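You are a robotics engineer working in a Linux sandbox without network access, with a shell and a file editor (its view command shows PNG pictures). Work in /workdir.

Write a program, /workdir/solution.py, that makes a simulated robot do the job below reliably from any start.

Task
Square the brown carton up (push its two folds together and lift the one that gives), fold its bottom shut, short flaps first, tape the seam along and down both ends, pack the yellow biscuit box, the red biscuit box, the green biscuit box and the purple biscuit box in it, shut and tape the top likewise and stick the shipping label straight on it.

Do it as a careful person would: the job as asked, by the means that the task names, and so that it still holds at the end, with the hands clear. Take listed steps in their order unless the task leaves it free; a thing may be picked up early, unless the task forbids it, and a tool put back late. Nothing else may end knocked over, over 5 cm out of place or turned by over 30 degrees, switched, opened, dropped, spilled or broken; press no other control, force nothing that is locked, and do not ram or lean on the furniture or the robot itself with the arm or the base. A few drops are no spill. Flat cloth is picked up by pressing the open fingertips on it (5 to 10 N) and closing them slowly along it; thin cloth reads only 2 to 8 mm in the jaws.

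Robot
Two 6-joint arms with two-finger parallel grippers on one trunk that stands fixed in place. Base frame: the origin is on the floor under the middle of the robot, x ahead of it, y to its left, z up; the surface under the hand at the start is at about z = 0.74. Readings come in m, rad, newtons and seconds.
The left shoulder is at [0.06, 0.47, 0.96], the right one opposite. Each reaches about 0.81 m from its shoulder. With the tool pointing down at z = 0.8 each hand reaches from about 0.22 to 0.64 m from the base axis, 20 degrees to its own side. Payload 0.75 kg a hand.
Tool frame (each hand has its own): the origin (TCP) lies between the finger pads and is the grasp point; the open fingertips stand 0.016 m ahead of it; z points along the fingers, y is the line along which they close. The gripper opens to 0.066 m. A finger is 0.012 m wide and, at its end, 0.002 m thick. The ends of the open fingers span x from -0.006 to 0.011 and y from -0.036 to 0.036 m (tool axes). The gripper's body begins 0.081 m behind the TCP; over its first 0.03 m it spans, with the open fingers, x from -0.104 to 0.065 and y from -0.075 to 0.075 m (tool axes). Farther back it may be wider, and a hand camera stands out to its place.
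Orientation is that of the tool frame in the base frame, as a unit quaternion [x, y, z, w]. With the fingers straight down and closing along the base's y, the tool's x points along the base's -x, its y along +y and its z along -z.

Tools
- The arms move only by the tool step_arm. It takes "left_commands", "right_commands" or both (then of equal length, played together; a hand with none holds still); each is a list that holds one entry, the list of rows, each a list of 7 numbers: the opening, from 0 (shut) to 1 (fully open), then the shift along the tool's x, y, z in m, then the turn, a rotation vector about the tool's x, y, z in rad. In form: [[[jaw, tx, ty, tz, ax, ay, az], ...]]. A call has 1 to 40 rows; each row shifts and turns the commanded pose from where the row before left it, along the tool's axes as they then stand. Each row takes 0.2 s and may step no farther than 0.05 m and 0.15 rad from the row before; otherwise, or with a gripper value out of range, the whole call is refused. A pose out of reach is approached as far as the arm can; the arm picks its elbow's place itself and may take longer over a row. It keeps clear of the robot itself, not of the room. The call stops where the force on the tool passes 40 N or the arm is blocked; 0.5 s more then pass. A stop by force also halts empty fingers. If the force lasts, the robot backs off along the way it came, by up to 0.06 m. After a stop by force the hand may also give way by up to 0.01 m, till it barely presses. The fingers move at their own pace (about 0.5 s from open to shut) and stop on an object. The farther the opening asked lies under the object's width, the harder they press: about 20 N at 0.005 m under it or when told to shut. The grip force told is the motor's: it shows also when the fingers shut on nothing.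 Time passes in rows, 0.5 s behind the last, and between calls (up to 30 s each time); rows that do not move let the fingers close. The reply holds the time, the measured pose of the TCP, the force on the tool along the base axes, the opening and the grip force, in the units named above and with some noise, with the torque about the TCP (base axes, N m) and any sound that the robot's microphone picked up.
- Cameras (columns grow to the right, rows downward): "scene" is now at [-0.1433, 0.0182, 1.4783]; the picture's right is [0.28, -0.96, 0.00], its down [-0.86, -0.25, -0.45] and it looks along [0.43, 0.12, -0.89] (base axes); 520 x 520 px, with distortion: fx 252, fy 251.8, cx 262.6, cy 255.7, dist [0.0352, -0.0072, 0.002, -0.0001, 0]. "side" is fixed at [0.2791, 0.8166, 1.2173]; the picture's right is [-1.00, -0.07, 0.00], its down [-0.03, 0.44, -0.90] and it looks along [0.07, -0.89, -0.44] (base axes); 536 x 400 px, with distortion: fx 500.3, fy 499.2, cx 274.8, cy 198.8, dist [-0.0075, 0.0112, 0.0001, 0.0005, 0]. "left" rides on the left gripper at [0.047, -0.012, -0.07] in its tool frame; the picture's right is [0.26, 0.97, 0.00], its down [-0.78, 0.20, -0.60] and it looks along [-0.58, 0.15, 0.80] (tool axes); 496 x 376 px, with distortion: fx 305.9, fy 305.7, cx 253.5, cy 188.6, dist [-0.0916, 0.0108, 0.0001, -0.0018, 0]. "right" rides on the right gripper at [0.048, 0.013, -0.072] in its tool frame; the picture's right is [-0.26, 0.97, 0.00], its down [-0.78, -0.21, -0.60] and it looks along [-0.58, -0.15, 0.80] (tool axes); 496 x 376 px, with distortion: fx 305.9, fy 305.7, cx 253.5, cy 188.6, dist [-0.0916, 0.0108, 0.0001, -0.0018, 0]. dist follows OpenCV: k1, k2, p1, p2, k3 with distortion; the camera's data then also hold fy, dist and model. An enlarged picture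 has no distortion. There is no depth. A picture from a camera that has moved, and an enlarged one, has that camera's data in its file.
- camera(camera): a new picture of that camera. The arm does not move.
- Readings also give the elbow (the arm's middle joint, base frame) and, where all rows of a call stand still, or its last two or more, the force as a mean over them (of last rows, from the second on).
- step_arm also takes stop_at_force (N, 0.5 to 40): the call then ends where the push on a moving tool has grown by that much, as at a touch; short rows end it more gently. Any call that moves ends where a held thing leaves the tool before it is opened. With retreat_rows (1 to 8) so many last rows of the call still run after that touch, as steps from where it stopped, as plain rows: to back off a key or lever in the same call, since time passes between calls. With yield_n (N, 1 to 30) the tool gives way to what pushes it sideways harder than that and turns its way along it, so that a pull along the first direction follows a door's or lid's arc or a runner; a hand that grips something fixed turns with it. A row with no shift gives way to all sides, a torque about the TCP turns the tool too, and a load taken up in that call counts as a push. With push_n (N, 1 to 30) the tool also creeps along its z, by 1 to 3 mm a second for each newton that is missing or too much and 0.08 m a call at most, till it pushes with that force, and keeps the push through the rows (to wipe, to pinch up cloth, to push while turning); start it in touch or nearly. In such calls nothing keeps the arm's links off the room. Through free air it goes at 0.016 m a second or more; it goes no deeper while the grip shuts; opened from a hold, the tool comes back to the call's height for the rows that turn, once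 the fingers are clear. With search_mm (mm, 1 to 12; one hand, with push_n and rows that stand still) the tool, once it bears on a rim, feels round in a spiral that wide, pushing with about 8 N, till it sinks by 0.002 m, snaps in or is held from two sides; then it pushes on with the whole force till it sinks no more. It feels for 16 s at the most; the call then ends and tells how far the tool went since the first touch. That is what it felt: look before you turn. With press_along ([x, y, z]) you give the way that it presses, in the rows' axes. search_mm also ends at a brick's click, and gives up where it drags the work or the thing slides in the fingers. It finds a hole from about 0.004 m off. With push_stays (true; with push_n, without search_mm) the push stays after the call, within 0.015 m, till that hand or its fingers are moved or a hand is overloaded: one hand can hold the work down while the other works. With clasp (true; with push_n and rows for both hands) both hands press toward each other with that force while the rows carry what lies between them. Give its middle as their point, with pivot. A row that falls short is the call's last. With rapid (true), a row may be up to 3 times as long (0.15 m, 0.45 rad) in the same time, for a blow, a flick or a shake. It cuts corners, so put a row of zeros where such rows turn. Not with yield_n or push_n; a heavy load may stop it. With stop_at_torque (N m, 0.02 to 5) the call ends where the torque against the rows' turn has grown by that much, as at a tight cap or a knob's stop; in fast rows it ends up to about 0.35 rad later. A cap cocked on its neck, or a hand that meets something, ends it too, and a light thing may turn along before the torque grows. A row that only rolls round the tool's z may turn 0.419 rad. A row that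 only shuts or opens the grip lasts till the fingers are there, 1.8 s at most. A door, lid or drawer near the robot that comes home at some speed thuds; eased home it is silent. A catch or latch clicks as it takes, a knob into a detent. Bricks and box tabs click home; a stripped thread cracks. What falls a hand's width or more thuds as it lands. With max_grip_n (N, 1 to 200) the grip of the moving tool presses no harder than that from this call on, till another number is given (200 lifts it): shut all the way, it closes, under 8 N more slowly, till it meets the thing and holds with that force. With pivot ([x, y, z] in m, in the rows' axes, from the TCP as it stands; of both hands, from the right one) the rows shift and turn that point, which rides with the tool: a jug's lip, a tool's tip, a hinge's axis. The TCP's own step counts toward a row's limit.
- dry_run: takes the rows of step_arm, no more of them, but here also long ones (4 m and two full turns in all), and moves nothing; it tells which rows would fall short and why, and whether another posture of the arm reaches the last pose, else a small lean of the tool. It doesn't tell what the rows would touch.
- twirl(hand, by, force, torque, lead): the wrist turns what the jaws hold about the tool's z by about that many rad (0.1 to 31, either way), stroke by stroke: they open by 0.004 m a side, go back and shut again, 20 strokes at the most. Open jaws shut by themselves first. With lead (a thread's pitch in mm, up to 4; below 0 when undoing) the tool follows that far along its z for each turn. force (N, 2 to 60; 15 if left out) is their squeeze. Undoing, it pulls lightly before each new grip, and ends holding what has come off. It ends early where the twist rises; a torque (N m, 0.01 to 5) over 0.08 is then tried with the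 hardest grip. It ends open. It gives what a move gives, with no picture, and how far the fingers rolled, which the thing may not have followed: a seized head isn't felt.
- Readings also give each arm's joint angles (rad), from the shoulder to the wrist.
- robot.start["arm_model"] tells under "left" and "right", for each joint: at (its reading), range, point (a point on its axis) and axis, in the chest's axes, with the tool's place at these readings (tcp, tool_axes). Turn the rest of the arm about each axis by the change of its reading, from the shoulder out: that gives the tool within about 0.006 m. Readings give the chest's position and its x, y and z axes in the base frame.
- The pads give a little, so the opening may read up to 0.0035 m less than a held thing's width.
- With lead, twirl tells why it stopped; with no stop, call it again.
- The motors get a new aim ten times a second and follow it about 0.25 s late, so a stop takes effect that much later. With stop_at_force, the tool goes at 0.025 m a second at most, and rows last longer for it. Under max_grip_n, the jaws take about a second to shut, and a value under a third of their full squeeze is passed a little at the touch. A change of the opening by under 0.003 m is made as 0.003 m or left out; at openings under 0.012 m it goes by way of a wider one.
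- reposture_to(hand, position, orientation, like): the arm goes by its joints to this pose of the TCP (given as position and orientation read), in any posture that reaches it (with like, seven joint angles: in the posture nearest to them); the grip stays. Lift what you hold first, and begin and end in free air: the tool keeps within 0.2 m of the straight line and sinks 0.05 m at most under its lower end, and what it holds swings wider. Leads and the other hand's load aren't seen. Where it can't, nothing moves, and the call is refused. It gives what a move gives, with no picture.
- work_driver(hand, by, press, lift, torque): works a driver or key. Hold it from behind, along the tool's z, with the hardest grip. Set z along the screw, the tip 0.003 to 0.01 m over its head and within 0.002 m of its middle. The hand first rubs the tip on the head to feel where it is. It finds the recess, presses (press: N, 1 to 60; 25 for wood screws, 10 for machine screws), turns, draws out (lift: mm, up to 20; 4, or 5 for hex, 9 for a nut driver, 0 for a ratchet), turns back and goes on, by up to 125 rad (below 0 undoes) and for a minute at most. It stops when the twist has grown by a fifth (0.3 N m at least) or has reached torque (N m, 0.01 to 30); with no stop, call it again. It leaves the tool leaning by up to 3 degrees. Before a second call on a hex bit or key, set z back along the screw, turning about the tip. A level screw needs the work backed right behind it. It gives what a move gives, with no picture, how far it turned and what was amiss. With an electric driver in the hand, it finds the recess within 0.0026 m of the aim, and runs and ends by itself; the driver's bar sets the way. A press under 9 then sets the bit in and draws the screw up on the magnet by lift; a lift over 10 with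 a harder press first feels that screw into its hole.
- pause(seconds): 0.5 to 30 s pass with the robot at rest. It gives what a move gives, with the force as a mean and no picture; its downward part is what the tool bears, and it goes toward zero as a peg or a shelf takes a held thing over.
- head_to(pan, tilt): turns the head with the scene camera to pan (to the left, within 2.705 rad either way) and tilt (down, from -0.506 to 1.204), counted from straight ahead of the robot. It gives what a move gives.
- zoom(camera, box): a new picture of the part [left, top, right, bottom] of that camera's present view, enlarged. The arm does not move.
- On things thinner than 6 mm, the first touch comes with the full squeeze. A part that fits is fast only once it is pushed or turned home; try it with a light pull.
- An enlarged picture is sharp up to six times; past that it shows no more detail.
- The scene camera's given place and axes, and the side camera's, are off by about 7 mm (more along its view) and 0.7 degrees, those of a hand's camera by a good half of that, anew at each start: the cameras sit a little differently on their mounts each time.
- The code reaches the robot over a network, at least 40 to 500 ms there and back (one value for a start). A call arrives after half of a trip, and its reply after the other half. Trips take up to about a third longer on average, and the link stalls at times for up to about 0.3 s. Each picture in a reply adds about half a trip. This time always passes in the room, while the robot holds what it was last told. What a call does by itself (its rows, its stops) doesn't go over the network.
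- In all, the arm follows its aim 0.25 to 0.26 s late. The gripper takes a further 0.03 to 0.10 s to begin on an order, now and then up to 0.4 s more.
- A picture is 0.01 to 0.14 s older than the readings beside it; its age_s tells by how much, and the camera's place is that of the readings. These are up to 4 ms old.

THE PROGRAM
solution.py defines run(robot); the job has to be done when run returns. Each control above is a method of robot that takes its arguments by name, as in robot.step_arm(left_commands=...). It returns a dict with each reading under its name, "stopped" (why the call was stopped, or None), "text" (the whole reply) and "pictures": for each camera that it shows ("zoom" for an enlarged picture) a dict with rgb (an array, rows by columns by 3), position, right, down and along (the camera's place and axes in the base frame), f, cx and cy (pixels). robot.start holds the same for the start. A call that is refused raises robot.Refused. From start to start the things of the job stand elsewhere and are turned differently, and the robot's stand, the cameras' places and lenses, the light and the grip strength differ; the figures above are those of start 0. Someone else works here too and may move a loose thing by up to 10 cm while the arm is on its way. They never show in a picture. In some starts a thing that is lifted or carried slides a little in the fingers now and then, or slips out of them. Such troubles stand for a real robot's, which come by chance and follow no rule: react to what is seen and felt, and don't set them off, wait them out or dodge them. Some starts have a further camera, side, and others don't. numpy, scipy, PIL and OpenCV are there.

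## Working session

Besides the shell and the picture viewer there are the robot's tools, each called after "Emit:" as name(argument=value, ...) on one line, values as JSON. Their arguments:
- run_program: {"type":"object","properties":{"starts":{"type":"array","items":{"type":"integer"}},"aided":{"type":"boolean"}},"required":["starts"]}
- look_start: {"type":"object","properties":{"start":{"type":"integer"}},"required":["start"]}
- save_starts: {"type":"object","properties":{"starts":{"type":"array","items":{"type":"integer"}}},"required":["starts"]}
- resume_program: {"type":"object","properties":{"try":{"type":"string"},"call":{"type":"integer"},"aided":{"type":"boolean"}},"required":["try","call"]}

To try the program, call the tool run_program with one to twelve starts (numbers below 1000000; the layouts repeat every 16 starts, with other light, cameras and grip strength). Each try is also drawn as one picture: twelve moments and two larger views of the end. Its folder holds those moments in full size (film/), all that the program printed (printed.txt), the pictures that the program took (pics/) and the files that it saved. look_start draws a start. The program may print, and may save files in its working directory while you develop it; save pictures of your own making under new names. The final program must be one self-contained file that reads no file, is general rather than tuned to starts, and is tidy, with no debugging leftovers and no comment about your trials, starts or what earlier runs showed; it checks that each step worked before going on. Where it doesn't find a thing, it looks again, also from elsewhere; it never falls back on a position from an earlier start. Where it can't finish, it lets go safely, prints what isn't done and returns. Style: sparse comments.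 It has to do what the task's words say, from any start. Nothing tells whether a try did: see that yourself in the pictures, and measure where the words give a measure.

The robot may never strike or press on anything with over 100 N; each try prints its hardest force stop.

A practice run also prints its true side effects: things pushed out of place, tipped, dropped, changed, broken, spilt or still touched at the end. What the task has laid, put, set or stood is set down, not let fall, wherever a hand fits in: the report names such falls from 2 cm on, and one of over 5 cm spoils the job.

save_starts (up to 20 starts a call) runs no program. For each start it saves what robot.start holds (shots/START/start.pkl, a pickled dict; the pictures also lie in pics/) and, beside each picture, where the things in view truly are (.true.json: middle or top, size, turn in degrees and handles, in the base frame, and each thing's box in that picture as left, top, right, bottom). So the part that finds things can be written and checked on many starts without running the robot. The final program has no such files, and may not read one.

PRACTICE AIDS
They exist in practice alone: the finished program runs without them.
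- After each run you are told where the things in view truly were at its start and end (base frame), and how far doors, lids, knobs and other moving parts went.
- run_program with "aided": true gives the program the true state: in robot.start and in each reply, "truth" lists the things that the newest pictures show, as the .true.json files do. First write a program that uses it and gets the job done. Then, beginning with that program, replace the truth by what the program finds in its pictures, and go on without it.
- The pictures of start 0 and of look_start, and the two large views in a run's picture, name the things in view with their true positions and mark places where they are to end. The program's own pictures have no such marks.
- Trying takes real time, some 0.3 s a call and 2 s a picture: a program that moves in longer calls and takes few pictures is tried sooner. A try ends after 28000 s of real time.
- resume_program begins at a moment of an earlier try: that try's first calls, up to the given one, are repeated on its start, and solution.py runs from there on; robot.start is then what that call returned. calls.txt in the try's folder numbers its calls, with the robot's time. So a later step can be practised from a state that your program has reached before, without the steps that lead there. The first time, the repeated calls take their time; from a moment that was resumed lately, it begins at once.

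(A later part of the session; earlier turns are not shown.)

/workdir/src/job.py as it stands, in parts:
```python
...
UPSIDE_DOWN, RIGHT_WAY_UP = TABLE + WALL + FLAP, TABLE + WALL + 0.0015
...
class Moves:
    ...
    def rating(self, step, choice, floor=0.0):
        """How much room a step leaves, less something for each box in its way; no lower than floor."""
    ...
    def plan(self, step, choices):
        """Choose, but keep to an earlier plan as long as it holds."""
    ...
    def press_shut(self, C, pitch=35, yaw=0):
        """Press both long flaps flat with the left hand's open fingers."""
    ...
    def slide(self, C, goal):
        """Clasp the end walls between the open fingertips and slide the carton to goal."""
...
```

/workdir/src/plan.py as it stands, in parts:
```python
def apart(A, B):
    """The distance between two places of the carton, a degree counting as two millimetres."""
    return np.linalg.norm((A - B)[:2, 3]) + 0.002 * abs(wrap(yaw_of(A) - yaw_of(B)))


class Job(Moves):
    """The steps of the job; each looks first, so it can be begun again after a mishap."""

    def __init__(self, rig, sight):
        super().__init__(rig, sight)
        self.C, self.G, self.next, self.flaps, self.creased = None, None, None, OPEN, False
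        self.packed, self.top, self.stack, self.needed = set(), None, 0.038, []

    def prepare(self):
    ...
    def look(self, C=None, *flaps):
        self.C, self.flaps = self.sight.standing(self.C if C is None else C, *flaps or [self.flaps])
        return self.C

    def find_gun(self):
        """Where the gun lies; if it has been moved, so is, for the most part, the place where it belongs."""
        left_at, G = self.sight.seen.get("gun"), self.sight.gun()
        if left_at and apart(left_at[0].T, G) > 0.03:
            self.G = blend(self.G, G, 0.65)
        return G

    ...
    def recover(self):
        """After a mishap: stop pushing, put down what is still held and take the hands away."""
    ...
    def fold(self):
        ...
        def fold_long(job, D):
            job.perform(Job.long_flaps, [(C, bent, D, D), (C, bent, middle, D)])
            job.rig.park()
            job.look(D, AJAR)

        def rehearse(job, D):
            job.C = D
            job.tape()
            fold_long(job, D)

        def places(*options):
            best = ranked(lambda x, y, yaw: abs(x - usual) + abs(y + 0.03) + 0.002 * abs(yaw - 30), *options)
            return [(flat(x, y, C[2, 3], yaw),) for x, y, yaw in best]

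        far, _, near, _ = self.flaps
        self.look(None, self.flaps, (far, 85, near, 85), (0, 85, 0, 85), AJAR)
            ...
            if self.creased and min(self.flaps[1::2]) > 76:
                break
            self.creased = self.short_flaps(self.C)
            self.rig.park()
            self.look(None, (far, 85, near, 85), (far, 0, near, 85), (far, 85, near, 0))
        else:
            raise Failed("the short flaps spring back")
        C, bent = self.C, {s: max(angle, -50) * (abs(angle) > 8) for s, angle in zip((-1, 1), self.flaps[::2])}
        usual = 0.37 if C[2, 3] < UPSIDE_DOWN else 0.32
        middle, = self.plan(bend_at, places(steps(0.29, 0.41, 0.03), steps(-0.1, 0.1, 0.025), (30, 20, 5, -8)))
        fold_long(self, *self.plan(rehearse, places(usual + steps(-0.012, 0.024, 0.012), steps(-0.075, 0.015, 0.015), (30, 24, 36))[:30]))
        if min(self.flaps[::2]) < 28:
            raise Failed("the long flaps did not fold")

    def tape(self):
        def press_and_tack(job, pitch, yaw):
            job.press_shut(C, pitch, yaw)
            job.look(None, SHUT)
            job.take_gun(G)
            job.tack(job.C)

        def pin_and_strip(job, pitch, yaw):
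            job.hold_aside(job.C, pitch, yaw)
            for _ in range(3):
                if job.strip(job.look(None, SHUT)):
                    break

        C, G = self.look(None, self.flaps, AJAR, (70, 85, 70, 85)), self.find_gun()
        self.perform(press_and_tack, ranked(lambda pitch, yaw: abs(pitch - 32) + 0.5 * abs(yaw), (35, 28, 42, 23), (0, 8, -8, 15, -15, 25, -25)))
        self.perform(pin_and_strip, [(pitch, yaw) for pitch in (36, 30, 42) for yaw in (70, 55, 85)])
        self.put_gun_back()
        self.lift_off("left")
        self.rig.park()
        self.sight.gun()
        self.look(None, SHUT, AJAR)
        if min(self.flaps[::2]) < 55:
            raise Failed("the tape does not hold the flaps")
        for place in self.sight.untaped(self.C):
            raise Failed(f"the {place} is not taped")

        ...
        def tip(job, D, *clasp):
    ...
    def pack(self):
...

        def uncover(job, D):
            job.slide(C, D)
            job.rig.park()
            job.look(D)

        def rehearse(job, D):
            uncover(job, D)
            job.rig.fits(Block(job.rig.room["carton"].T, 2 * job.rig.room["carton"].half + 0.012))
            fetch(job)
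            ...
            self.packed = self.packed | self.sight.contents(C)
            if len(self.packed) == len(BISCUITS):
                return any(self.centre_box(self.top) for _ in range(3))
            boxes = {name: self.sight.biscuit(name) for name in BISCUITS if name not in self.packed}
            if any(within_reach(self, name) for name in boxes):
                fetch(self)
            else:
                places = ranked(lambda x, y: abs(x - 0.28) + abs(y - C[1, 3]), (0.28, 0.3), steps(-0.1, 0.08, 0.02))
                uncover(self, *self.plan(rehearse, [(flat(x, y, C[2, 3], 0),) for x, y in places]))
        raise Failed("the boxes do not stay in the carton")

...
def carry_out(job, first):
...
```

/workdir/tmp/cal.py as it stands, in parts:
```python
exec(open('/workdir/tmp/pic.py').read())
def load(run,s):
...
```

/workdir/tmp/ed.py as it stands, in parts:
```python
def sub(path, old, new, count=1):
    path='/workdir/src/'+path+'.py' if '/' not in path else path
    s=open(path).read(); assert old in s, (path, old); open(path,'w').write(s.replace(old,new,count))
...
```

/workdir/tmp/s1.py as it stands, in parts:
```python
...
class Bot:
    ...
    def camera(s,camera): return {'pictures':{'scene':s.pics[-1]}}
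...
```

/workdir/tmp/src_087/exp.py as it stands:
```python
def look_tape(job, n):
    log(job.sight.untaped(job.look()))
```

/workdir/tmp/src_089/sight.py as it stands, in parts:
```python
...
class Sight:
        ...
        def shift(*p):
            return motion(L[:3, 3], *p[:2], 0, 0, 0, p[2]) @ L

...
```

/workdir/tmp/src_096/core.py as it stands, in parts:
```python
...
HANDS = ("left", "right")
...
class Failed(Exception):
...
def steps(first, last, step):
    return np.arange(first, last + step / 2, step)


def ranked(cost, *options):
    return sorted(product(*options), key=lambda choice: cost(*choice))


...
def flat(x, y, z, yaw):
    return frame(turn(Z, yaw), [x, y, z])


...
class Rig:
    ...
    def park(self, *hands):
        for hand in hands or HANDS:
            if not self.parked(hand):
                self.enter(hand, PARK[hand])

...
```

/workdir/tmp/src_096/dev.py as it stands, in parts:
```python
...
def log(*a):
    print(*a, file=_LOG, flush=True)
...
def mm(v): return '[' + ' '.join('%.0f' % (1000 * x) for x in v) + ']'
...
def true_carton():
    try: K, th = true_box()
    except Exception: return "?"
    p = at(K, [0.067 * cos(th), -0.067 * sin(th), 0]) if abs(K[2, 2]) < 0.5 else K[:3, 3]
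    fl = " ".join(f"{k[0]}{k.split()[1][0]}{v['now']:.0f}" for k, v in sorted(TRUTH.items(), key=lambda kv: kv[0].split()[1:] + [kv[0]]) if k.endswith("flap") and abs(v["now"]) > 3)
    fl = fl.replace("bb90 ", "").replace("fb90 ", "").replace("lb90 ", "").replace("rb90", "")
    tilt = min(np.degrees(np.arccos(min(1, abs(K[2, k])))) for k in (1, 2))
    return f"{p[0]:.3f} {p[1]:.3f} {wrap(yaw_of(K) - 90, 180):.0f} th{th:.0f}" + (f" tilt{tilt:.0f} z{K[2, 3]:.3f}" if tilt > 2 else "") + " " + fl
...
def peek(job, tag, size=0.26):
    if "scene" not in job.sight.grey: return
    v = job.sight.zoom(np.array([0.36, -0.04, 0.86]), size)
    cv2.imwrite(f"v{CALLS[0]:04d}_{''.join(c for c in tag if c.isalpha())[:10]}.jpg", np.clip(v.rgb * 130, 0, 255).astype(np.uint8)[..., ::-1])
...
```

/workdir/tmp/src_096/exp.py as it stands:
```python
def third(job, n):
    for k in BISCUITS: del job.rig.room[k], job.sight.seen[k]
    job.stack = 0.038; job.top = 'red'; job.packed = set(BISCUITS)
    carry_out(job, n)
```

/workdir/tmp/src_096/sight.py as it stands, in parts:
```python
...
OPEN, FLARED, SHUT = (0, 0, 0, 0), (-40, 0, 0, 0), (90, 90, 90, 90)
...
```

```bash
cd /workdir; python3 - <<'E'
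import sys; sys.path.insert(0,'/workdir/tmp')
from ed import *
sub('plan','''            job.C = D
            job.tape()
            fold_long(job, D)

        def places(*options):
            best = ranked(lambda x, y, yaw: abs(x - usual) + abs(y + 0.03) + 0.002 * abs(yaw - 30), *options)
            return [(flat(x, y, C[2, 3], yaw),) for x, y, yaw in best]

''','''            job.C = D
            job.tape_here()
            fold_long(job, D)

''')
sub('plan','''        usual = 0.37 if C[2, 3] < UPSIDE_DOWN else 0.32
        middle, = self.plan(bend_at, places(steps(0.29, 0.41, 0.03), steps(-0.1, 0.1, 0.025), (30, 20, 5, -8)))
        fold_long(self, *self.plan(rehearse, places(usual + steps(-0.012, 0.024, 0.012), steps(-0.075, 0.015, 0.015), (30, 24, 36))[:30]))
''','''        middle, = self.plan(bend_at, taping_places(C, steps(0.29, 0.41, 0.03), steps(-0.1, 0.1, 0.025), (30, 20, 5, -8)))
        fold_long(self, *self.plan(rehearse, taping_places(C)[:30]))
''')
sub('plan','''class Job(Moves):''','''def taping_places(C, xs=(), ys=steps(-0.075, 0.015, 0.015), yaws=(30, 24, 36)):
    """Places for the standing carton, beginning with those where the gun is worked most easily."""
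    usual = 0.37 if C[2, 3] < UPSIDE_DOWN else 0.32
    xs = xs if len(xs) else usual + steps(-0.012, 0.024, 0.012)
    best = ranked(lambda x, y, yaw: abs(x - usual) + abs(y + 0.03) + 0.002 * abs(yaw - 30), xs, ys, yaws)
    return [(flat(x, y, C[2, 3], yaw),) for x, y, yaw in best]


class Job(Moves):''')
sub('plan','''    def tape(self):
        def press_and_tack(job, pitch, yaw):
            job.press_shut(C, pitch, yaw)
            job.look(None, SHUT)
''','''    def shift(self, D):
        self.slide(self.C, D)
        self.rig.park()
        self.look(D)

    def tape(self):
        def rehearse(job, D):
            job.shift(D)
            job.tape_here()

        self.look(None, self.flaps, AJAR, (70, 85, 70, 85))
        if self.rating(Job.tape_here, ()) < 0.1:
            self.shift(*self.plan(rehearse, taping_places(self.C)[:30]))
        self.tape_here()

    def tape_here(self):
        def press_and_tack(job, pitch, yaw):
            job.press_shut(C, pitch, yaw)
            if apart(C, job.look(None, SHUT)) > 0.012:
                raise Failed("the fingers missed a flap")
''')
sub('plan','''        C, G = self.look(None, self.flaps, AJAR, (70, 85, 70, 85)), self.find_gun()
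''','''        C, G = self.C, self.find_gun()
''')
sub('plan','''        def uncover(job, D):
            job.slide(C, D)
            job.rig.park()
            job.look(D)

        def rehearse(job, D):
            uncover(job, D)
''','''        def rehearse(job, D):
            job.shift(D)
''')
sub('plan','uncover(self, *self.plan(rehearse, [(flat(x, y, C[2, 3], 0),) for x, y in places]))','self.shift(*self.plan(rehearse, [(flat(x, y, C[2, 3], 0),) for x, y in places]))')
E
grep -n "def tip_over" -A12 src/plan.py | head -14; grep -n "UPSIDE_DOWN\b.*=" src/*.py | head -3; ./O 7 12 2>&1 | cut -c1-600
```

```text
271:    def tip_over(self):
272-        def tip(job, D, *clasp):
273-            job.slide(C, D)
274-            job.rig.park()
275-            job.C = job.look(D, SHUT)
276-            job.next = flat(0.335, job.C[1, 3], TABLE, yaw_of(job.C))
277-            job.lay_down(job.C, 0.335, *clasp)
278-            job.rig.park()
279-            job.C, _ = job.sight.lying(job.next, 90, SHUT)
280-
281-        def rehearse(job, *choice):
282-            tip(job, *choice)
283-            job.top_up()
src/job.py:5:UPSIDE_DOWN, RIGHT_WAY_UP = TABLE + WALL + FLAP, TABLE + WALL + 0.0015
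== 7 square_up 1 6s | bottom_up 0.92 R/deck 0s | fold 1 1s | tape 1 1s | tip_over 1 0s | top_up 0.92 L/deck 0s | open_wide 1 0s | pack 1 yellow 0s | fold 1 1s | tape 1 1s | stick_label 1 0s | 
== 12 square_up 1 5s | bottom_up 0.92 L/deck 0s | fold 1 1s | tape 1 1s | tip_over 1 0s | top_up 0.92 L/deck 0s | open_wide 1 0s | aside green pack 0.87 Ljoints green 2s | fold 0.97 R/roll 2s | tape 1 1s | stick_label 1 0s | 
```

```bash
cd /workdir; cat >> src/exp.py <<'E'
def mishap(job, n):
    job.rig.arms["left"].jaw = 0.65
    job.look(None, SHUT)
    job.recover(); peek(job, "recovered"); log(true_carton())
    carry_out(job, n)
E
EXP=1 ./B 'watch=True, cp="096_start39/cp4.pkl", main=mishap, call=286, stop=5, tries=3'
```

```text
(no output)
```

Emit:
resume_program(try="096_start39", call=286, aided=true)

```text
start 39: the program ran to its end; ended at 543 s after 8 calls; force stops 0; side effects: none; picture: runs/109_start39/film.png
truly, at the start (base frame, m): brown carton middle [0.325, -0.01, 0.742], turned -97.0 degrees; yellow biscuit box middle [0.514, 0.019, 0.756], turned 14.0 degrees; brown carton inside top [0.286, -0.005, 0.811], turned -97.0 degrees; red biscuit box middle [0.551, -0.077, 0.756], turned 19.0 degrees; green biscuit box middle [0.513, -0.158, 0.756], turned 5.0 degrees; purple biscuit box middle [0.552, -0.249, 0.756], turned -69.0 degrees; shipping label middle [0.49, 0.141, 0.815], turned -67.0 degrees; brown carton left bottom flap middle [0.253, 0.031, 0.748], turned to 0.0 degrees (shut 90.0, open 0.0); brown carton back wall middle [0.309, -0.144, 0.75], turned to 178.0 degrees (shut 90.0, open 0.0); brown carton left wall middle [0.329, 0.022, 0.748], turned to 2.0 degrees (shut 90.0, open 0.0); brown carton back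 bottom flap middle [0.229, -0.135, 0.75], turned to 0.0 degrees (shut 90.0, open 0.0); brown carton front bottom flap middle [0.245, -0.001, 0.742], turned to 0.0 degrees (shut 90.0, open 0.0); brown carton back top flap middle [0.388, -0.154, 0.75], turned to 0.0 degrees (shut 90.0, open 0.0); brown carton left top flap middle [0.404, 0.013, 0.748], turned to 0.0 degrees (shut 90.0, open 0.0); brown carton front top flap middle [0.404, -0.02, 0.742], turned to 0.0 degrees (shut 90.0, open 0.0); chocolate tart middle [0.283, 0.287, 0.759], turned -90.0 degrees
truly, at the end (base frame, m): brown carton middle [0.276, -0.024, 0.854], turned -64.0 degrees; yellow biscuit box middle [0.514, 0.019, 0.756], turned 14.0 degrees; brown carton inside top [0.338, 0.007, 0.894], turned -64.0 degrees; red biscuit box middle [0.551, -0.077, 0.756], turned 19.0 degrees; green biscuit box middle [0.513, -0.158, 0.756], turned 5.0 degrees; purple biscuit box middle [0.552, -0.249, 0.756], turned -69.0 degrees; shipping label middle [0.49, 0.141, 0.815], turned -67.0 degrees; brown carton left bottom flap middle [0.308, 0.067, 0.898], turned to 85.9 degrees (shut 90.0, open 0.0); brown carton front bottom flap middle [0.295, -0.014, 0.927], turned to 37.9 degrees (shut 90.0, open 0.0); brown carton left wall middle [0.293, 0.098, 0.854], turned to 89.9 degrees (shut 90.0, open 0.0); brown carton back bottom flap middle [0.379, 0.027, 0.925], turned to 43.7 degrees (shut 90.0, open 0.0); brown carton right bottom flap middle [0.368, -0.054, 0.898], turned to 86.0 degrees (shut 90.0, open 0.0); brown carton back wall middle [0.4, 0.037, 0.854], turned to 90.1 degrees (shut 90.0, open 0.0); brown carton left top flap middle [0.293, 0.098, 0.778], turned to 0.0 degrees (shut 90.0, open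 0.0); brown carton front top flap middle [0.276, -0.024, 0.774], turned to -0.4 degrees (shut 90.0, open 0.0); brown carton right wall middle [0.383, -0.085, 0.854], turned to 89.9 degrees (shut 90.0, open 0.0)
truly, parts that move: brown carton left bottom flap turns from 90 (shut) to 0 (open) degrees: 0 at the start, 0 to 110.6 on the way, 85.9 at the end; brown carton back wall turns from 90 (shut) to 0 (open) degrees: 178 at the start, 89.8 to 178 on the way, 90.1 at the end; brown carton left wall turns from 90 (shut) to 0 (open) degrees: 2 at the start, 2 to 90.2 on the way, 89.9 at the end; brown carton back bottom flap turns from 90 (shut) to 0 (open) degrees: 0 at the start, 0 to 89.1 on the way, 43.7 at the end; brown carton front bottom flap turns from 90 (shut) to 0 (open) degrees: 0 at the start, 0 to 40.7 on the way, 37.9 at the end; brown carton back top flap turns from 90 (shut) to 0 (open) degrees: 0 at the start, 0 to 0 on the way, 0 at the end; brown carton left top flap turns from 90 (shut) to 0 (open) degrees: 0 at the start, 0 to 0 on the way, 0 at the end; brown carton front top flap turns from 90 (shut) to 0 (open) degrees: 0 at the start, -0.6 to 0 on the way, -0.4 at the end
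```

```bash
cd /workdir; cut -c1-170 runs/109_start39/log.txt | grep -v "held\|\] o 4[23].* roller\|\] o 0.* roller" | head -50
```

```text
  287 see carton [0.345 -0.00511 26.1 89.4 90 90 90 90] 0.66 0.346 -0.005 26 th90 bb44 fb40 lb110 rb86
!! CRASH AttributeError("'numpy.ndarray' object has no attribute 'sight'") [('mishap', 2600), ('recover', 2020), ('park', 368), ('enter', 345), ('travel', 351), ('free_wa
```

```bash
cd /workdir; cp src/exp.py tmp/exp_old.py; cat > src/exp.py <<'E'
def where(job, n):
    peek(job, "now", 0.15); log(true_carton(), *[mm(job.rig.tip(h)) for h in HANDS])
    r = job.rig.robot.camera(camera="left"); cv2.imwrite("left.jpg", r["pictures"]["left"]["rgb"][..., ::-1])
def mishap(job, n):
    job.rig.arms["left"].jaw = 0.65
    job.look(None, SHUT)
    job.recover(); peek(job, "recovered"); log(true_carton())
    carry_out(job, n)
E
EXP=1 ./B 'watch=True, cp="096_start39/cp4.pkl", main=mishap, call=286, stop=5, tries=3'
```

```text
(no output)
```

Emit:
resume_program(try="096_start39", call=286, aided=true)

```text
start 39: the program ran to its end; ended at 798 s after 174 calls; force stops 0; side effects: none; picture: runs/110_start39/film.png
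truly, at the start (base frame, m): brown carton middle [0.325, -0.01, 0.742], turned -97.0 degrees; yellow biscuit box middle [0.514, 0.019, 0.756], turned 14.0 degrees; brown carton inside top [0.286, -0.005, 0.811], turned -97.0 degrees; red biscuit box middle [0.551, -0.077, 0.756], turned 19.0 degrees; green biscuit box middle [0.513, -0.158, 0.756], turned 5.0 degrees; purple biscuit box middle [0.552, -0.249, 0.756], turned -69.0 degrees; shipping label middle [0.49, 0.141, 0.815], turned -67.0 degrees; brown carton left bottom flap middle [0.253, 0.031, 0.748], turned to 0.0 degrees (shut 90.0, open 0.0); brown carton back wall middle [0.309, -0.144, 0.75], turned to 178.0 degrees (shut 90.0, open 0.0); brown carton left wall middle [0.329, 0.022, 0.748], turned to 2.0 degrees (shut 90.0, open 0.0); brown carton back bottom flap middle [0.229, -0.135, 0.75], turned to 0.0 degrees (shut 90.0, open 0.0); brown carton front bottom flap middle [0.245, -0.001, 0.742], turned to 0.0 degrees (shut 90.0, open 0.0); brown carton back top flap middle [0.388, -0.154, 0.75], turned to 0.0 degrees (shut 90.0, open 0.0); brown carton left top flap middle [0.404, 0.013, 0.748], turned to 0.0 degrees (shut 90.0, open 0.0); brown carton front top flap middle [0.404, -0.02, 0.742], turned to 0.0 degrees (shut 90.0, open 0.0); chocolate tart middle [0.283, 0.287, 0.759], turned -90.0 degrees
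truly, at the end (base frame, m): brown carton middle [0.272, -0.02, 0.854], turned -63.0 degrees; yellow biscuit box middle [0.514, 0.019, 0.756], turned 14.0 degrees; brown carton inside top [0.334, 0.011, 0.894], turned -63.0 degrees; red biscuit box middle [0.551, -0.077, 0.756], turned 19.0 degrees; green biscuit box middle [0.513, -0.158, 0.756], turned 5.0 degrees; purple biscuit box middle [0.552, -0.249, 0.756], turned -69.0 degrees; shipping label middle [0.49, 0.141, 0.815], turned -67.0 degrees; tiffin handle middle [0.32, 0.545, 0.769], turned -90.0 degrees; black thumb nut middle [0.25, 0.513, 0.749], turned -90.0 degrees; cashew cookie middle [0.283, 0.403, 0.759], turned -90.0 degrees; baked pineapple tart middle [0.341, 0.403, 0.759], turned 51.0 degrees; baked pineapple tart middle [0.283, 0.345, 0.759], turned 4.0 degrees; red tape gun middle [0.392, -0.389, 0.769], turned -2.0 degrees; chocolate tart middle [0.399, 0.403, 0.759], turned 4.0 degrees; chocolate tart middle [0.341, 0.345, 0.759], turned -43.0 degrees; chocolate tart middle [0.399, 0.345, 0.759], turned 51.0 degrees
truly, parts that move: brown carton left bottom flap turns from 90 (shut) to 0 (open) degrees: 0 at the start, 0 to 110.7 on the way, 90.4 at the end; brown carton back wall turns from 90 (shut) to 0 (open) degrees: 178 at the start, 89.8 to 178 on the way, 90.2 at the end; brown carton left wall turns from 90 (shut) to 0 (open) degrees: 2 at the start, 2 to 90.2 on the way, 89.8 at the end; brown carton back bottom flap turns from 90 (shut) to 0 (open) degrees: 0 at the start, 0 to 90.7 on the way, 89.7 at the end; brown carton front bottom flap turns from 90 (shut) to 0 (open) degrees: 0 at the start, 0 to 90.7 on the way, 90.4 at the end; brown carton back top flap turns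 from 90 (shut) to 0 (open) degrees: 0 at the start, 0 to 0.6 on the way, 0.6 at the end; brown carton left top flap turns from 90 (shut) to 0 (open) degrees: 0 at the start, 0 to 0 on the way, 0 at the end; brown carton front top flap turns from 90 (shut) to 0 (open) degrees: 0 at the start, -0.6 to 0.9 on the way, 0.9 at the end
```

```bash
cd /workdir; cut -c1-170 runs/110_start39/log.txt | grep -v "held\|\] o 4[23].* roller\|\] o 0.* roller" | head -50
```

```text
  287 see carton [0.345 -0.00511 26.1 89.4 90 90 90 90] 0.66 0.346 -0.005 26 th90 bb44 fb40 lb110 rb86
?
## step 4 taping the bottom try 0 call 297 t=551 real=13
  304 see carton [0.334 0.0116 26.5 90.3 42.9 83 36 89.8] 0.79 ?
  305 see gun [0.433 -0.378 -1.04] 0.70 err [2 -0] -0
  315 pressed: lag [-2 -0 -5] [4 1 3] o 42.9 41.3 0.335 0.011 26 th90 
  317 see carton [0.334 0.0115 26.4 89.7 90 90 90.3 90] 0.72 0.335 0.011 26 th90 
   345 heard: rip
   349 heard: rip
   351 heard: rip
   353 heard: snap
  366 see carton [0.335 0.0112 25.8 89.9 89.9 90 90 90] 0.76 0.335 0.011 26 th90 lb91 rb91
   390 heard: rip
   393 heard: rip
   404 heard: rip, rip, rip, rip
   422 heard: rip
   425 heard: rip
   428 heard: snap
  439 laid: lag [2 3 -6] [-4 -0 -3] o 0.0 21.6 0.334 0.011 27 th90 lb91 rb91
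?? 445 ["left hand out of reach, approached as far as the arm can: row 16 (row 16: the arm can't take that pose from this posture; short by 0.018 m and 0.087 rad)"]
  448 see gun [0.431 -0.382 -2.73] 0.71 err [3 -1] -1
  449 see carton [0.334 0.0117 26.5 90 81.2 90 86.2 90] 0.75 ?
  450 tape ok 0.55
  455 tape ok 0.46
  460 tape ok 0.58
## step 5 tipping it over try 0 call 460 t=797 real=184
!! CRASH SystemError('stop') [('mishap', 2496), ('carry_out', 2336), ('job_note', 2452)]
```

```bash
cd /workdir; grep -n -B14 -A26 "TROUBLE" runs/096_start44/log.txt | cut -c1-150; grep -h "??" runs/096_start*/log.txt | cut -c1-175
```

```text
13-  105 see feeder [0.485 0.301 0.0643] 0.54 true [0.483, 0.3, 0.815] -90.0 0
14-  106 see yellow [0.568 0.163 182 0] 0.68 err [3 0] 0
15-  107 see red [0.568 0.079 -0.781 0] 0.72 err [3 0] 0
16-  108 see green [0.568 -0.00524 0.936 0] 0.96 err [3 -0] -0
17-  110 see carton [0.381 0.102 -0.0353 3.22] 0.83 ?
18-  112 see board [0.683 0.0347 0.0302] 0.43 
19-## step 1 squaring the carton try 0 call 113 t=124 real=325
20-  121 see carton [0.381 0.102 -0.0217 3.31] 0.82 ?
21-  short [-4.01 -1.53] [-7.73 3.98] 2.89 8.15
22-  short [0.124 -2.08] [-3.79 3.5] 2.89 8.15
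23-  short [1.01 -2.62] [-3.25 2.91] 2.89 8.15
24-  144 see carton [0.336 0.102 1.53 3.32] 0.83 ?
25-  felt [1.9 2.4]
26-!! 168 step_arm stopped in row 2 (left hand): the force on the tool passed its limit at 40 N (the readings are from  
27:!! TROUBLE 168 stopped in row 2 (left hand): the force on the tool passed its limit at 40 N (the readings are from after the  ['square_up', 'open_u
28-## step 1 squaring the carton try 1 call 178 t=247 real=415
29-  186 see carton [0.337 0.108 1.44 3.36] 0.83 ?
30-  rated rehearse 0.92 [(0.337 0.108 1)]
31-  felt [1.84 2.39]
32-  ahead 6 -0.423
33-  ahead 7.5 0.771
34-  ahead 13 0.142
35-  ahead 20 -0.64
36-  212 30: lag [-2 -1 -1] [2 -1 -1] o 0.0 66.0 0.336 0.093 2 th30 
37-  ahead 30 -0.5
38-  ahead 45 0.852
39-  ahead 60 4.1
40-  216 75: lag [-3 2 -4] [5 -4 -3] o 0.0 66.0 0.337 0.016 1 th80 tilt5 z0.817 
41-  ahead 75 5.49
42-  ahead 90 6.71
43-  ahead 105 5.19
44-  ahead 120 4.93
45-  221 137: lag [1 -5 10] [1 -2 -4] o 0.0 66.0 0.338 -0.027 3 th135 tilt33 z0.866 
46-  ahead 137 -6.42
47-  231 see carton [0.34 -0.0108 3.29 85.3] 0.61 ?
48-## step 2 standing it bottom up try 0 call 231 t=317 real=477
49-  239 see carton [0.341 -0.0107 3.33 85.3] 0.62 ?
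50-  248 pinched: lag [-2 -0 -2] [1 -0 1] o 2.4 2.4 0.342 -0.015 3 th90 
51-  256 see carton [0.307 -0.0197 -0.296 89.4 1.25 -1.94 -1.89 0.977] 0.83 ?
52-## step 3 folding the bottom try 0 call 256 t=355 real=513
53-  263 see carton [0.308 -0.0196 -0.314 89.4 1.42 -1.88 -2.25 0.928] 0.82 ?
?? 308 ["right hand out of reach, approached as far as the arm can: row 15 (row 15: the arm can't take that pose from this posture; short by 0.014 m and 0.07 rad)"]
?? 320 ["left hand out of reach, approached as far as the arm can: row 14 (row 14: the arm can't take that pose from this posture; short by 0.016 m and 0.07 rad)"]
?? 713 ["left hand out of reach, approached as far as the arm can: row 21 (row 21: the arm can't take that pose from this posture; short by 0.017 m and 0.087 rad)"]
?? 892 ["left hand out of reach, approached as far as the arm can: row 10 (row 10: the arm can't take that pose from this posture; short by 0.01 m and 0.052 rad)"]
?? 462 ["right hand out of reach, approached as far as the arm can: row 18 (row 18: the arm can't take that pose from this posture; short by 0.015 m and 0.07 rad)"]
?? 521 ["right hand out of reach, approached as far as the arm can: row 21 (row 21: the arm can't take that pose from this posture; short by 0.019 m and 0.105 rad)"]
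?? 653 ["right hand out of reach, approached as far as the arm can: row 15 (row 15: the arm can't take that pose from this posture; short by 0.009 m and 0.052 rad)"]
?? 64 ["left hand out of reach, approached as far as the arm can: row 11 (row 11: the arm can't take that pose from this posture; short by 0.012 m and 0.07 rad)"]
?? 322 ["left hand out of reach, approached as far as the arm can: row 9 (row 9: the arm can't take that pose from this posture; short by 0.02 m and 0.105 rad)"]
?? 646 ["left hand out of reach, approached as far as the arm can: row 17 (row 17: the arm can't take that pose from this posture; short by 0.016 m and 0.087 rad)"]
?? 393 ["left hand out of reach, approached as far as the arm can: row 16 (row 16: the arm can't take that pose from this posture; short by 0.017 m and 0.087 rad)"]
?? 631 ["right hand out of reach, approached as far as the arm can: row 15 (row 15: the arm can't take that pose from this posture; short by 0.017 m and 0.087 rad)"]
?? 471 ["left hand out of reach, approached as far as the arm can: row 12 (row 12: the arm can't take that pose from this posture; short by 0.009 m and 0.052 rad)"]
?? 473 ["right hand out of reach, approached as far as the arm can: row 19 (row 19: the arm can't take that pose from this posture; short by 0.012 m and 0.07 rad)"]
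?? 681 ["left hand out of reach, approached as far as the arm can: row 15 (row 15: the arm can't take that pose from this posture; short by 0.012 m and 0.052 rad)"]
?? 814 ["left hand out of reach, approached as far as the arm can: row 22 (row 22: the arm can't take that pose from this posture; short by 0.021 m and 0.122 rad)"]
?? 815 ["left hand out of reach, approached as far as the arm can: row 7 (row 7: the arm can't take that pose from this posture; short by 0.015 m and 0.07 rad)"]
?? 190 ["left hand out of reach, approached as far as the arm can: row 10 (row 10: the arm can't take that pose from this posture; short by 0.012 m and 0.07 rad)"]
?? 404 ["right hand out of reach, approached as far as the arm can: row 15 (row 15: the arm can't take that pose from this posture; short by 0.016 m and 0.087 rad)"]
?? 566 ["right hand out of reach, approached as far as the arm can: row 20 (row 20: the arm can't take that pose from this posture; short by 0.022 m and 0.105 rad)"]
?? 704 ["right hand out of reach, approached as far as the arm can: row 15 (row 15: the arm can't take that pose from this posture; short by 0.012 m and 0.052 rad)"]
?? 705 ["right hand out of reach, approached as far as the arm can: row 7 (row 7: the arm can't take that pose from this posture; short by 0.012 m and 0.07 rad)"]
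?? 484 ["right hand out of reach, approached as far as the arm can: row 18 (row 18: the arm can't take that pose from this posture; short by 0.008 m and 0.052 rad)"]
?? 691 ["right hand out of reach, approached as far as the arm can: row 16 (row 16: the arm can't take that pose from this posture; short by 0.016 m and 0.07 rad)"]
?? 411 ["left hand out of reach, approached as far as the arm can: row 15 (row 15: the arm can't take that pose from this posture; short by 0.01 m and 0.052 rad)"]
?? 536 ['left hand out of reach, approached as far as the arm can: row 2 (row 2: the arm is stretched; short by 0.006 m and 0.0 rad)']
?? 898 ["left hand out of reach, approached as far as the arm can: row 10 (row 10: the arm can't take that pose from this posture; short by 0.012 m and 0.07 rad)"]
```

```bash
cd /workdir; cp -r src tmp/src_111
./B 'watch=True, tries=4'
```

```text
(no output)
```

Emit:
run_program(starts=[48,49,50,51,53,54,55,56,58,59,61,63], aided=true)

```text
start 48: the program ran to its end; ended at 1647 s after 901 calls; force stops 0; side effects: none; picture: runs/111_start48/film.png
truly, at the start (base frame, m): brown carton middle [0.251, 0.016, 0.742], turned -102.0 degrees; yellow biscuit box middle [0.527, 0.162, 0.756], turned 110.0 degrees; brown carton inside top [0.212, 0.024, 0.811], turned -102.0 degrees; red biscuit box middle [0.4, 0.151, 0.756], turned 57.0 degrees; green biscuit box middle [0.523, 0.033, 0.756], turned -115.0 degrees; purple biscuit box middle [0.419, -0.078, 0.756], turned 0.0 degrees; shipping label middle [0.362, 0.313, 0.815], turned -91.0 degrees; brown carton back top flap middle [0.302, -0.133, 0.75], turned to 0.0 degrees (shut 90.0, open 0.0); brown carton back wall middle [0.224, -0.116, 0.75], turned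 to 178.0 degrees (shut 90.0, open 0.0); brown carton front top flap middle [0.33, 0.0, 0.742], turned to 0.0 degrees (shut 90.0, open 0.0); brown carton left top flap middle [0.332, 0.032, 0.748], turned to 0.0 degrees (shut 90.0, open 0.0); brown carton left wall middle [0.258, 0.048, 0.748], turned to 2.0 degrees (shut 90.0, open 0.0); brown carton back bottom flap middle [0.146, -0.1, 0.75], turned to 0.0 degrees (shut 90.0, open 0.0); brown carton front bottom flap middle [0.173, 0.032, 0.742], turned to 0.0 degrees (shut 90.0, open 0.0); label feeder middle [0.4, 0.312, 0.777], turned -91.0 degrees; brown carton left bottom flap middle [0.183, 0.063, 0.748], turned to 0.0 degrees (shut 90.0, open 0.0)
truly, at the end (base frame, m): brown carton middle [0.429, 0.002, 0.787], turned -62.0 degrees; yellow biscuit box middle [0.382, -0.015, 0.76], turned -150.0 degrees; brown carton inside top [0.368, -0.03, 0.748], turned -62.0 degrees; red biscuit box middle [0.388, -0.018, 0.793], turned -151.0 degrees; green biscuit box middle [0.408, -0.073, 0.764], turned 29.0 degrees; purple biscuit box middle [0.348, 0.039, 0.764], turned 35.0 degrees; shipping label middle [0.399, -0.014, 0.835], turned -154.0 degrees; chocolate tart middle [0.291, 0.495, 0.759], turned -43.0 degrees; baked pineapple tart middle [0.233, 0.495, 0.759], turned 4.0 degrees; baked pineapple tart middle [0.291, 0.553, 0.759], turned 51.0 degrees; cashew cookie middle [0.233, 0.553, 0.759], turned -90.0 degrees; cashew cookie middle [0.291, 0.437, 0.759], turned 4.0 degrees; chocolate tart middle [0.233, 0.437, 0.759], turned -90.0 degrees; chocolate tart middle [0.349, 0.495, 0.759], turned 51.0 degrees; chocolate tart middle [0.349, 0.553, 0.759], turned 4.0 degrees; cashew cookie middle [0.349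, 0.437, 0.759], turned 51.0 degrees
truly, parts that move: brown carton back top flap turns from 90 (shut) to 0 (open) degrees: 0 at the start, 0 to 90.4 on the way, 90.1 at the end; brown carton back wall turns from 90 (shut) to 0 (open) degrees: 178 at the start, 45 to 178 on the way, 89.6 at the end; brown carton front top flap turns from 90 (shut) to 0 (open) degrees: 0 at the start, -74.7 to 90.4 on the way, 90.1 at the end; brown carton left top flap turns from 90 (shut) to 0 (open) degrees: 0 at the start, -0.6 to 134.5 on the way, 89.8 at the end; brown carton left wall turns from 90 (shut) to 0 (open) degrees: 2 at the start, 2 to 135 on the way, 90.4 at the end; brown carton back bottom flap turns from 90 (shut) to 0 (open) degrees: 0 at the start, -0.1 to 90.4 on the way, 90 at the end; brown carton front bottom flap turns from 90 (shut) to 0 (open) degrees: 0 at the start, -0.9 to 90.4 on the way, 90 at the end; brown carton left bottom flap turns from 90 (shut) to 0 (open) degrees: 0 at the start, -1.2 to 142 on the way, 89.7 at the end
Done.

start 49: the program ran to its end; ended at 1505 s after 851 calls; force stops 0; side effects: none; picture: runs/111_start49/film.png
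truly, at the start (base frame, m): brown carton middle [0.295, -0.024, 0.742], turned -98.0 degrees; yellow biscuit box middle [0.493, 0.064, 0.756], turned -78.0 degrees; brown carton inside top [0.256, -0.019, 0.811], turned -98.0 degrees; red biscuit box middle [0.543, -0.03, 0.756], turned 8.0 degrees; green biscuit box middle [0.464, -0.177, 0.756], turned -4.0 degrees; purple biscuit box middle [0.566, -0.171, 0.756], turned 99.0 degrees; shipping label middle [0.4, 0.187, 0.815], turned -91.0 degrees; label feeder middle [0.438, 0.187, 0.777], turned -91.0 degrees; brown carton back top flap middle [0.357, -0.169, 0.75], turned to 0.0 degrees (shut 90.0, open 0.0); brown carton right top flap middle [0.348, -0.2, 0.744], turned to -0.0 degrees (shut 90.0, open 0.0); brown carton left wall middle [0.3, 0.008, 0.748], turned to 2.0 degrees (shut 90.0, open 0.0); red tape gun middle [0.401, -0.329, 0.769], turned -2.0 degrees; brown carton back wall middle [0.277, -0.158, 0.75], turned to 178.0 degrees (shut 90.0, open 0.0); brown carton right wall middle [0.273, -0.19, 0.744], turned to 2.0 degrees (shut 90.0, open 0.0); brown carton left top flap middle [0.375, -0.002, 0.748], turned to 0.0 degrees (shut 90.0, open 0.0); brown carton left bottom flap middle [0.224, 0.018, 0.748], turned to 0.0 degrees (shut 90.0, open 0.0)
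truly, at the end (base frame, m): brown carton middle [0.435, 0.002, 0.787], turned -62.0 degrees; yellow biscuit box middle [0.421, -0.075, 0.764], turned 25.0 degrees; brown carton inside top [0.374, -0.03, 0.748], turned -62.0 degrees; red biscuit box middle [0.387, -0.023, 0.76], turned 27.0 degrees; green biscuit box middle [0.39, -0.023, 0.793], turned -155.0 degrees; purple biscuit box middle [0.36, 0.029, 0.764], turned 27.0 degrees; shipping label middle [0.344, -0.045, 0.835], turned -151.0 degrees; cashew cookie middle [0.283, 0.453, 0.759], turned -90.0 degrees; tiffin handle middle [0.32, 0.595, 0.769], turned -90.0 degrees; baked pineapple tart middle [0.341, 0.453, 0.759], turned 51.0 degrees; black thumb nut middle [0.25, 0.563, 0.749], turned -90.0 degrees; baked pineapple tart middle [0.283, 0.395, 0.759], turned 4.0 degrees; chocolate tart middle [0.341, 0.395, 0.759], turned -43.0 degrees; chocolate tart middle [0.399, 0.453, 0.759], turned 4.0 degrees; chocolate tart middle [0.283, 0.337, 0.759], turned -90.0 degrees; chocolate tart middle [0.399, 0.395, 0.759], turned 51.0 degrees
truly, parts that move: brown carton back top flap turns from 90 (shut) to 0 (open) degrees: 0 at the start, -0.4 to 90.4 on the way, 90.3 at the end; brown carton right top flap turns from 90 (shut) to 0 (open) degrees: -0 at the start, -0 to 134.6 on the way, 90 at the end; brown carton left wall turns from 90 (shut) to 0 (open) degrees: 2 at the start, 2 to 135 on the way, 90.4 at the end; brown carton back wall turns from 90 (shut) to 0 (open) degrees: 178 at the start, 45 to 178 on the way, 89.6 at the end; brown carton right wall turns from 90 (shut) to 0 (open) degrees: 2 at the start, 2 to 135 on the way, 90.4 at the end; brown carton left top flap turns from 90 (shut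) to 0 (open) degrees: 0 at the start, -0.4 to 134.6 on the way, 90 at the end; brown carton left bottom flap turns from 90 (shut) to 0 (open) degrees: 0 at the start, -0.2 to 141.8 on the way, 89.7 at the end; brown carton front top flap turns from 90 (shut) to 0 (open) degrees: 0 at the start, -74.3 to 90.4 on the way, 90 at the end
Done.

start 50: the program ran to its end; ended at 1563 s after 840 calls; force stops 0; side effects: none; picture: runs/111_start50/film.png
truly, at the start (base frame, m): brown carton middle [0.364, -0.065, 0.742], turned -101.0 degrees; yellow biscuit box middle [0.561, -0.026, 0.756], turned -134.0 degrees; brown carton inside top [0.325, -0.057, 0.811], turned -101.0 degrees; red biscuit box middle [0.371, 0.125, 0.756], turned -65.0 degrees; green biscuit box middle [0.526, -0.167, 0.756], turned -2.0 degrees; purple biscuit box middle [0.511, -0.259, 0.756], turned 1.0 degrees; shipping label middle [0.496, 0.124, 0.815], turned -85.0 degrees; brown carton back wall middle [0.338, -0.197, 0.75], turned to 178.0 degrees (shut 90.0, open 0.0); brown carton back top flap middle [0.416, -0.213, 0.75], turned to 0.0 degrees (shut 90.0, open 0.0); brown carton back bottom flap middle [0.259, -0.181, 0.75], turned to 0.0 degrees (shut 90.0, open 0.0); brown carton front top flap middle [0.443, -0.08, 0.742], turned to 0.0 degrees (shut 90.0, open 0.0); brown carton left wall middle [0.37, -0.033, 0.748], turned to 2.0 degrees (shut 90.0, open 0.0); brown carton left top flap middle [0.445, -0.048, 0.748], turned to 0.0 degrees (shut 90.0, open 0.0); brown carton front bottom flap middle [0.285, -0.049, 0.742], turned to 0.0 degrees (shut 90.0, open 0.0); red tape gun middle [0.391, -0.385, 0.769], turned 0.0 degrees; brown carton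 left bottom flap middle [0.296, -0.018, 0.748], turned to 0.0 degrees (shut 90.0, open 0.0)
truly, at the end (base frame, m): brown carton middle [0.431, 0.002, 0.787], turned -63.0 degrees; yellow biscuit box middle [0.413, -0.076, 0.764], turned -157.0 degrees; brown carton inside top [0.369, -0.03, 0.748], turned -63.0 degrees; red biscuit box middle [0.385, -0.013, 0.762], turned -153.0 degrees; green biscuit box middle [0.359, 0.045, 0.764], turned 27.0 degrees; purple biscuit box middle [0.387, -0.025, 0.794], turned 26.0 degrees; shipping label middle [0.339, -0.045, 0.835], turned -152.0 degrees; tiffin handle middle [0.32, 0.545, 0.769], turned -90.0 degrees; black thumb nut middle [0.25, 0.513, 0.749], turned -90.0 degrees; cashew cookie middle [0.283, 0.403, 0.759], turned -90.0 degrees; baked pineapple tart middle [0.341, 0.403, 0.759], turned 51.0 degrees; baked pineapple tart middle [0.283, 0.345, 0.759], turned 4.0 degrees; chocolate tart middle [0.399, 0.403, 0.759], turned 4.0 degrees; chocolate tart middle [0.341, 0.345, 0.759], turned -43.0 degrees; red tape gun middle [0.389, -0.385, 0.769], turned -1.0 degrees; tiffin carrier base middle [0.44, 0.55, 0.803], turned -90.0 degrees
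truly, parts that move: brown carton back wall turns from 90 (shut) to 0 (open) degrees: 178 at the start, 45 to 178 on the way, 89.9 at the end; brown carton back top flap turns from 90 (shut) to 0 (open) degrees: 0 at the start, -0.2 to 90.4 on the way, 90.3 at the end; brown carton back bottom flap turns from 90 (shut) to 0 (open) degrees: 0 at the start, 0 to 90.5 on the way, 90 at the end; brown carton front top flap turns from 90 (shut) to 0 (open) degrees: 0 at the start, -74.8 to 90.4 on the way, 90 at the end; brown carton left wall turns from 90 (shut) to 0 (open) degrees: 2 at the start, 2 to 135 on the way, 90.1 at the end; brown carton left top flap turns from 90 (shut) to 0 (open) degrees: 0 at the start, 0 to 134.6 on the way, 90 at the end; brown carton front bottom flap turns from 90 (shut) to 0 (open) degrees: 0 at the start, -1.2 to 90.5 on the way, 90 at the end; brown carton left bottom flap turns from 90 (shut) to 0 (open) degrees: 0 at the start, 0 to 142.2 on the way, 89.7 at the end
Done.

start 51: the program ran to its end; ended at 1682 s after 807 calls; force stops 0; side effects: none; picture: runs/111_start51/film.png
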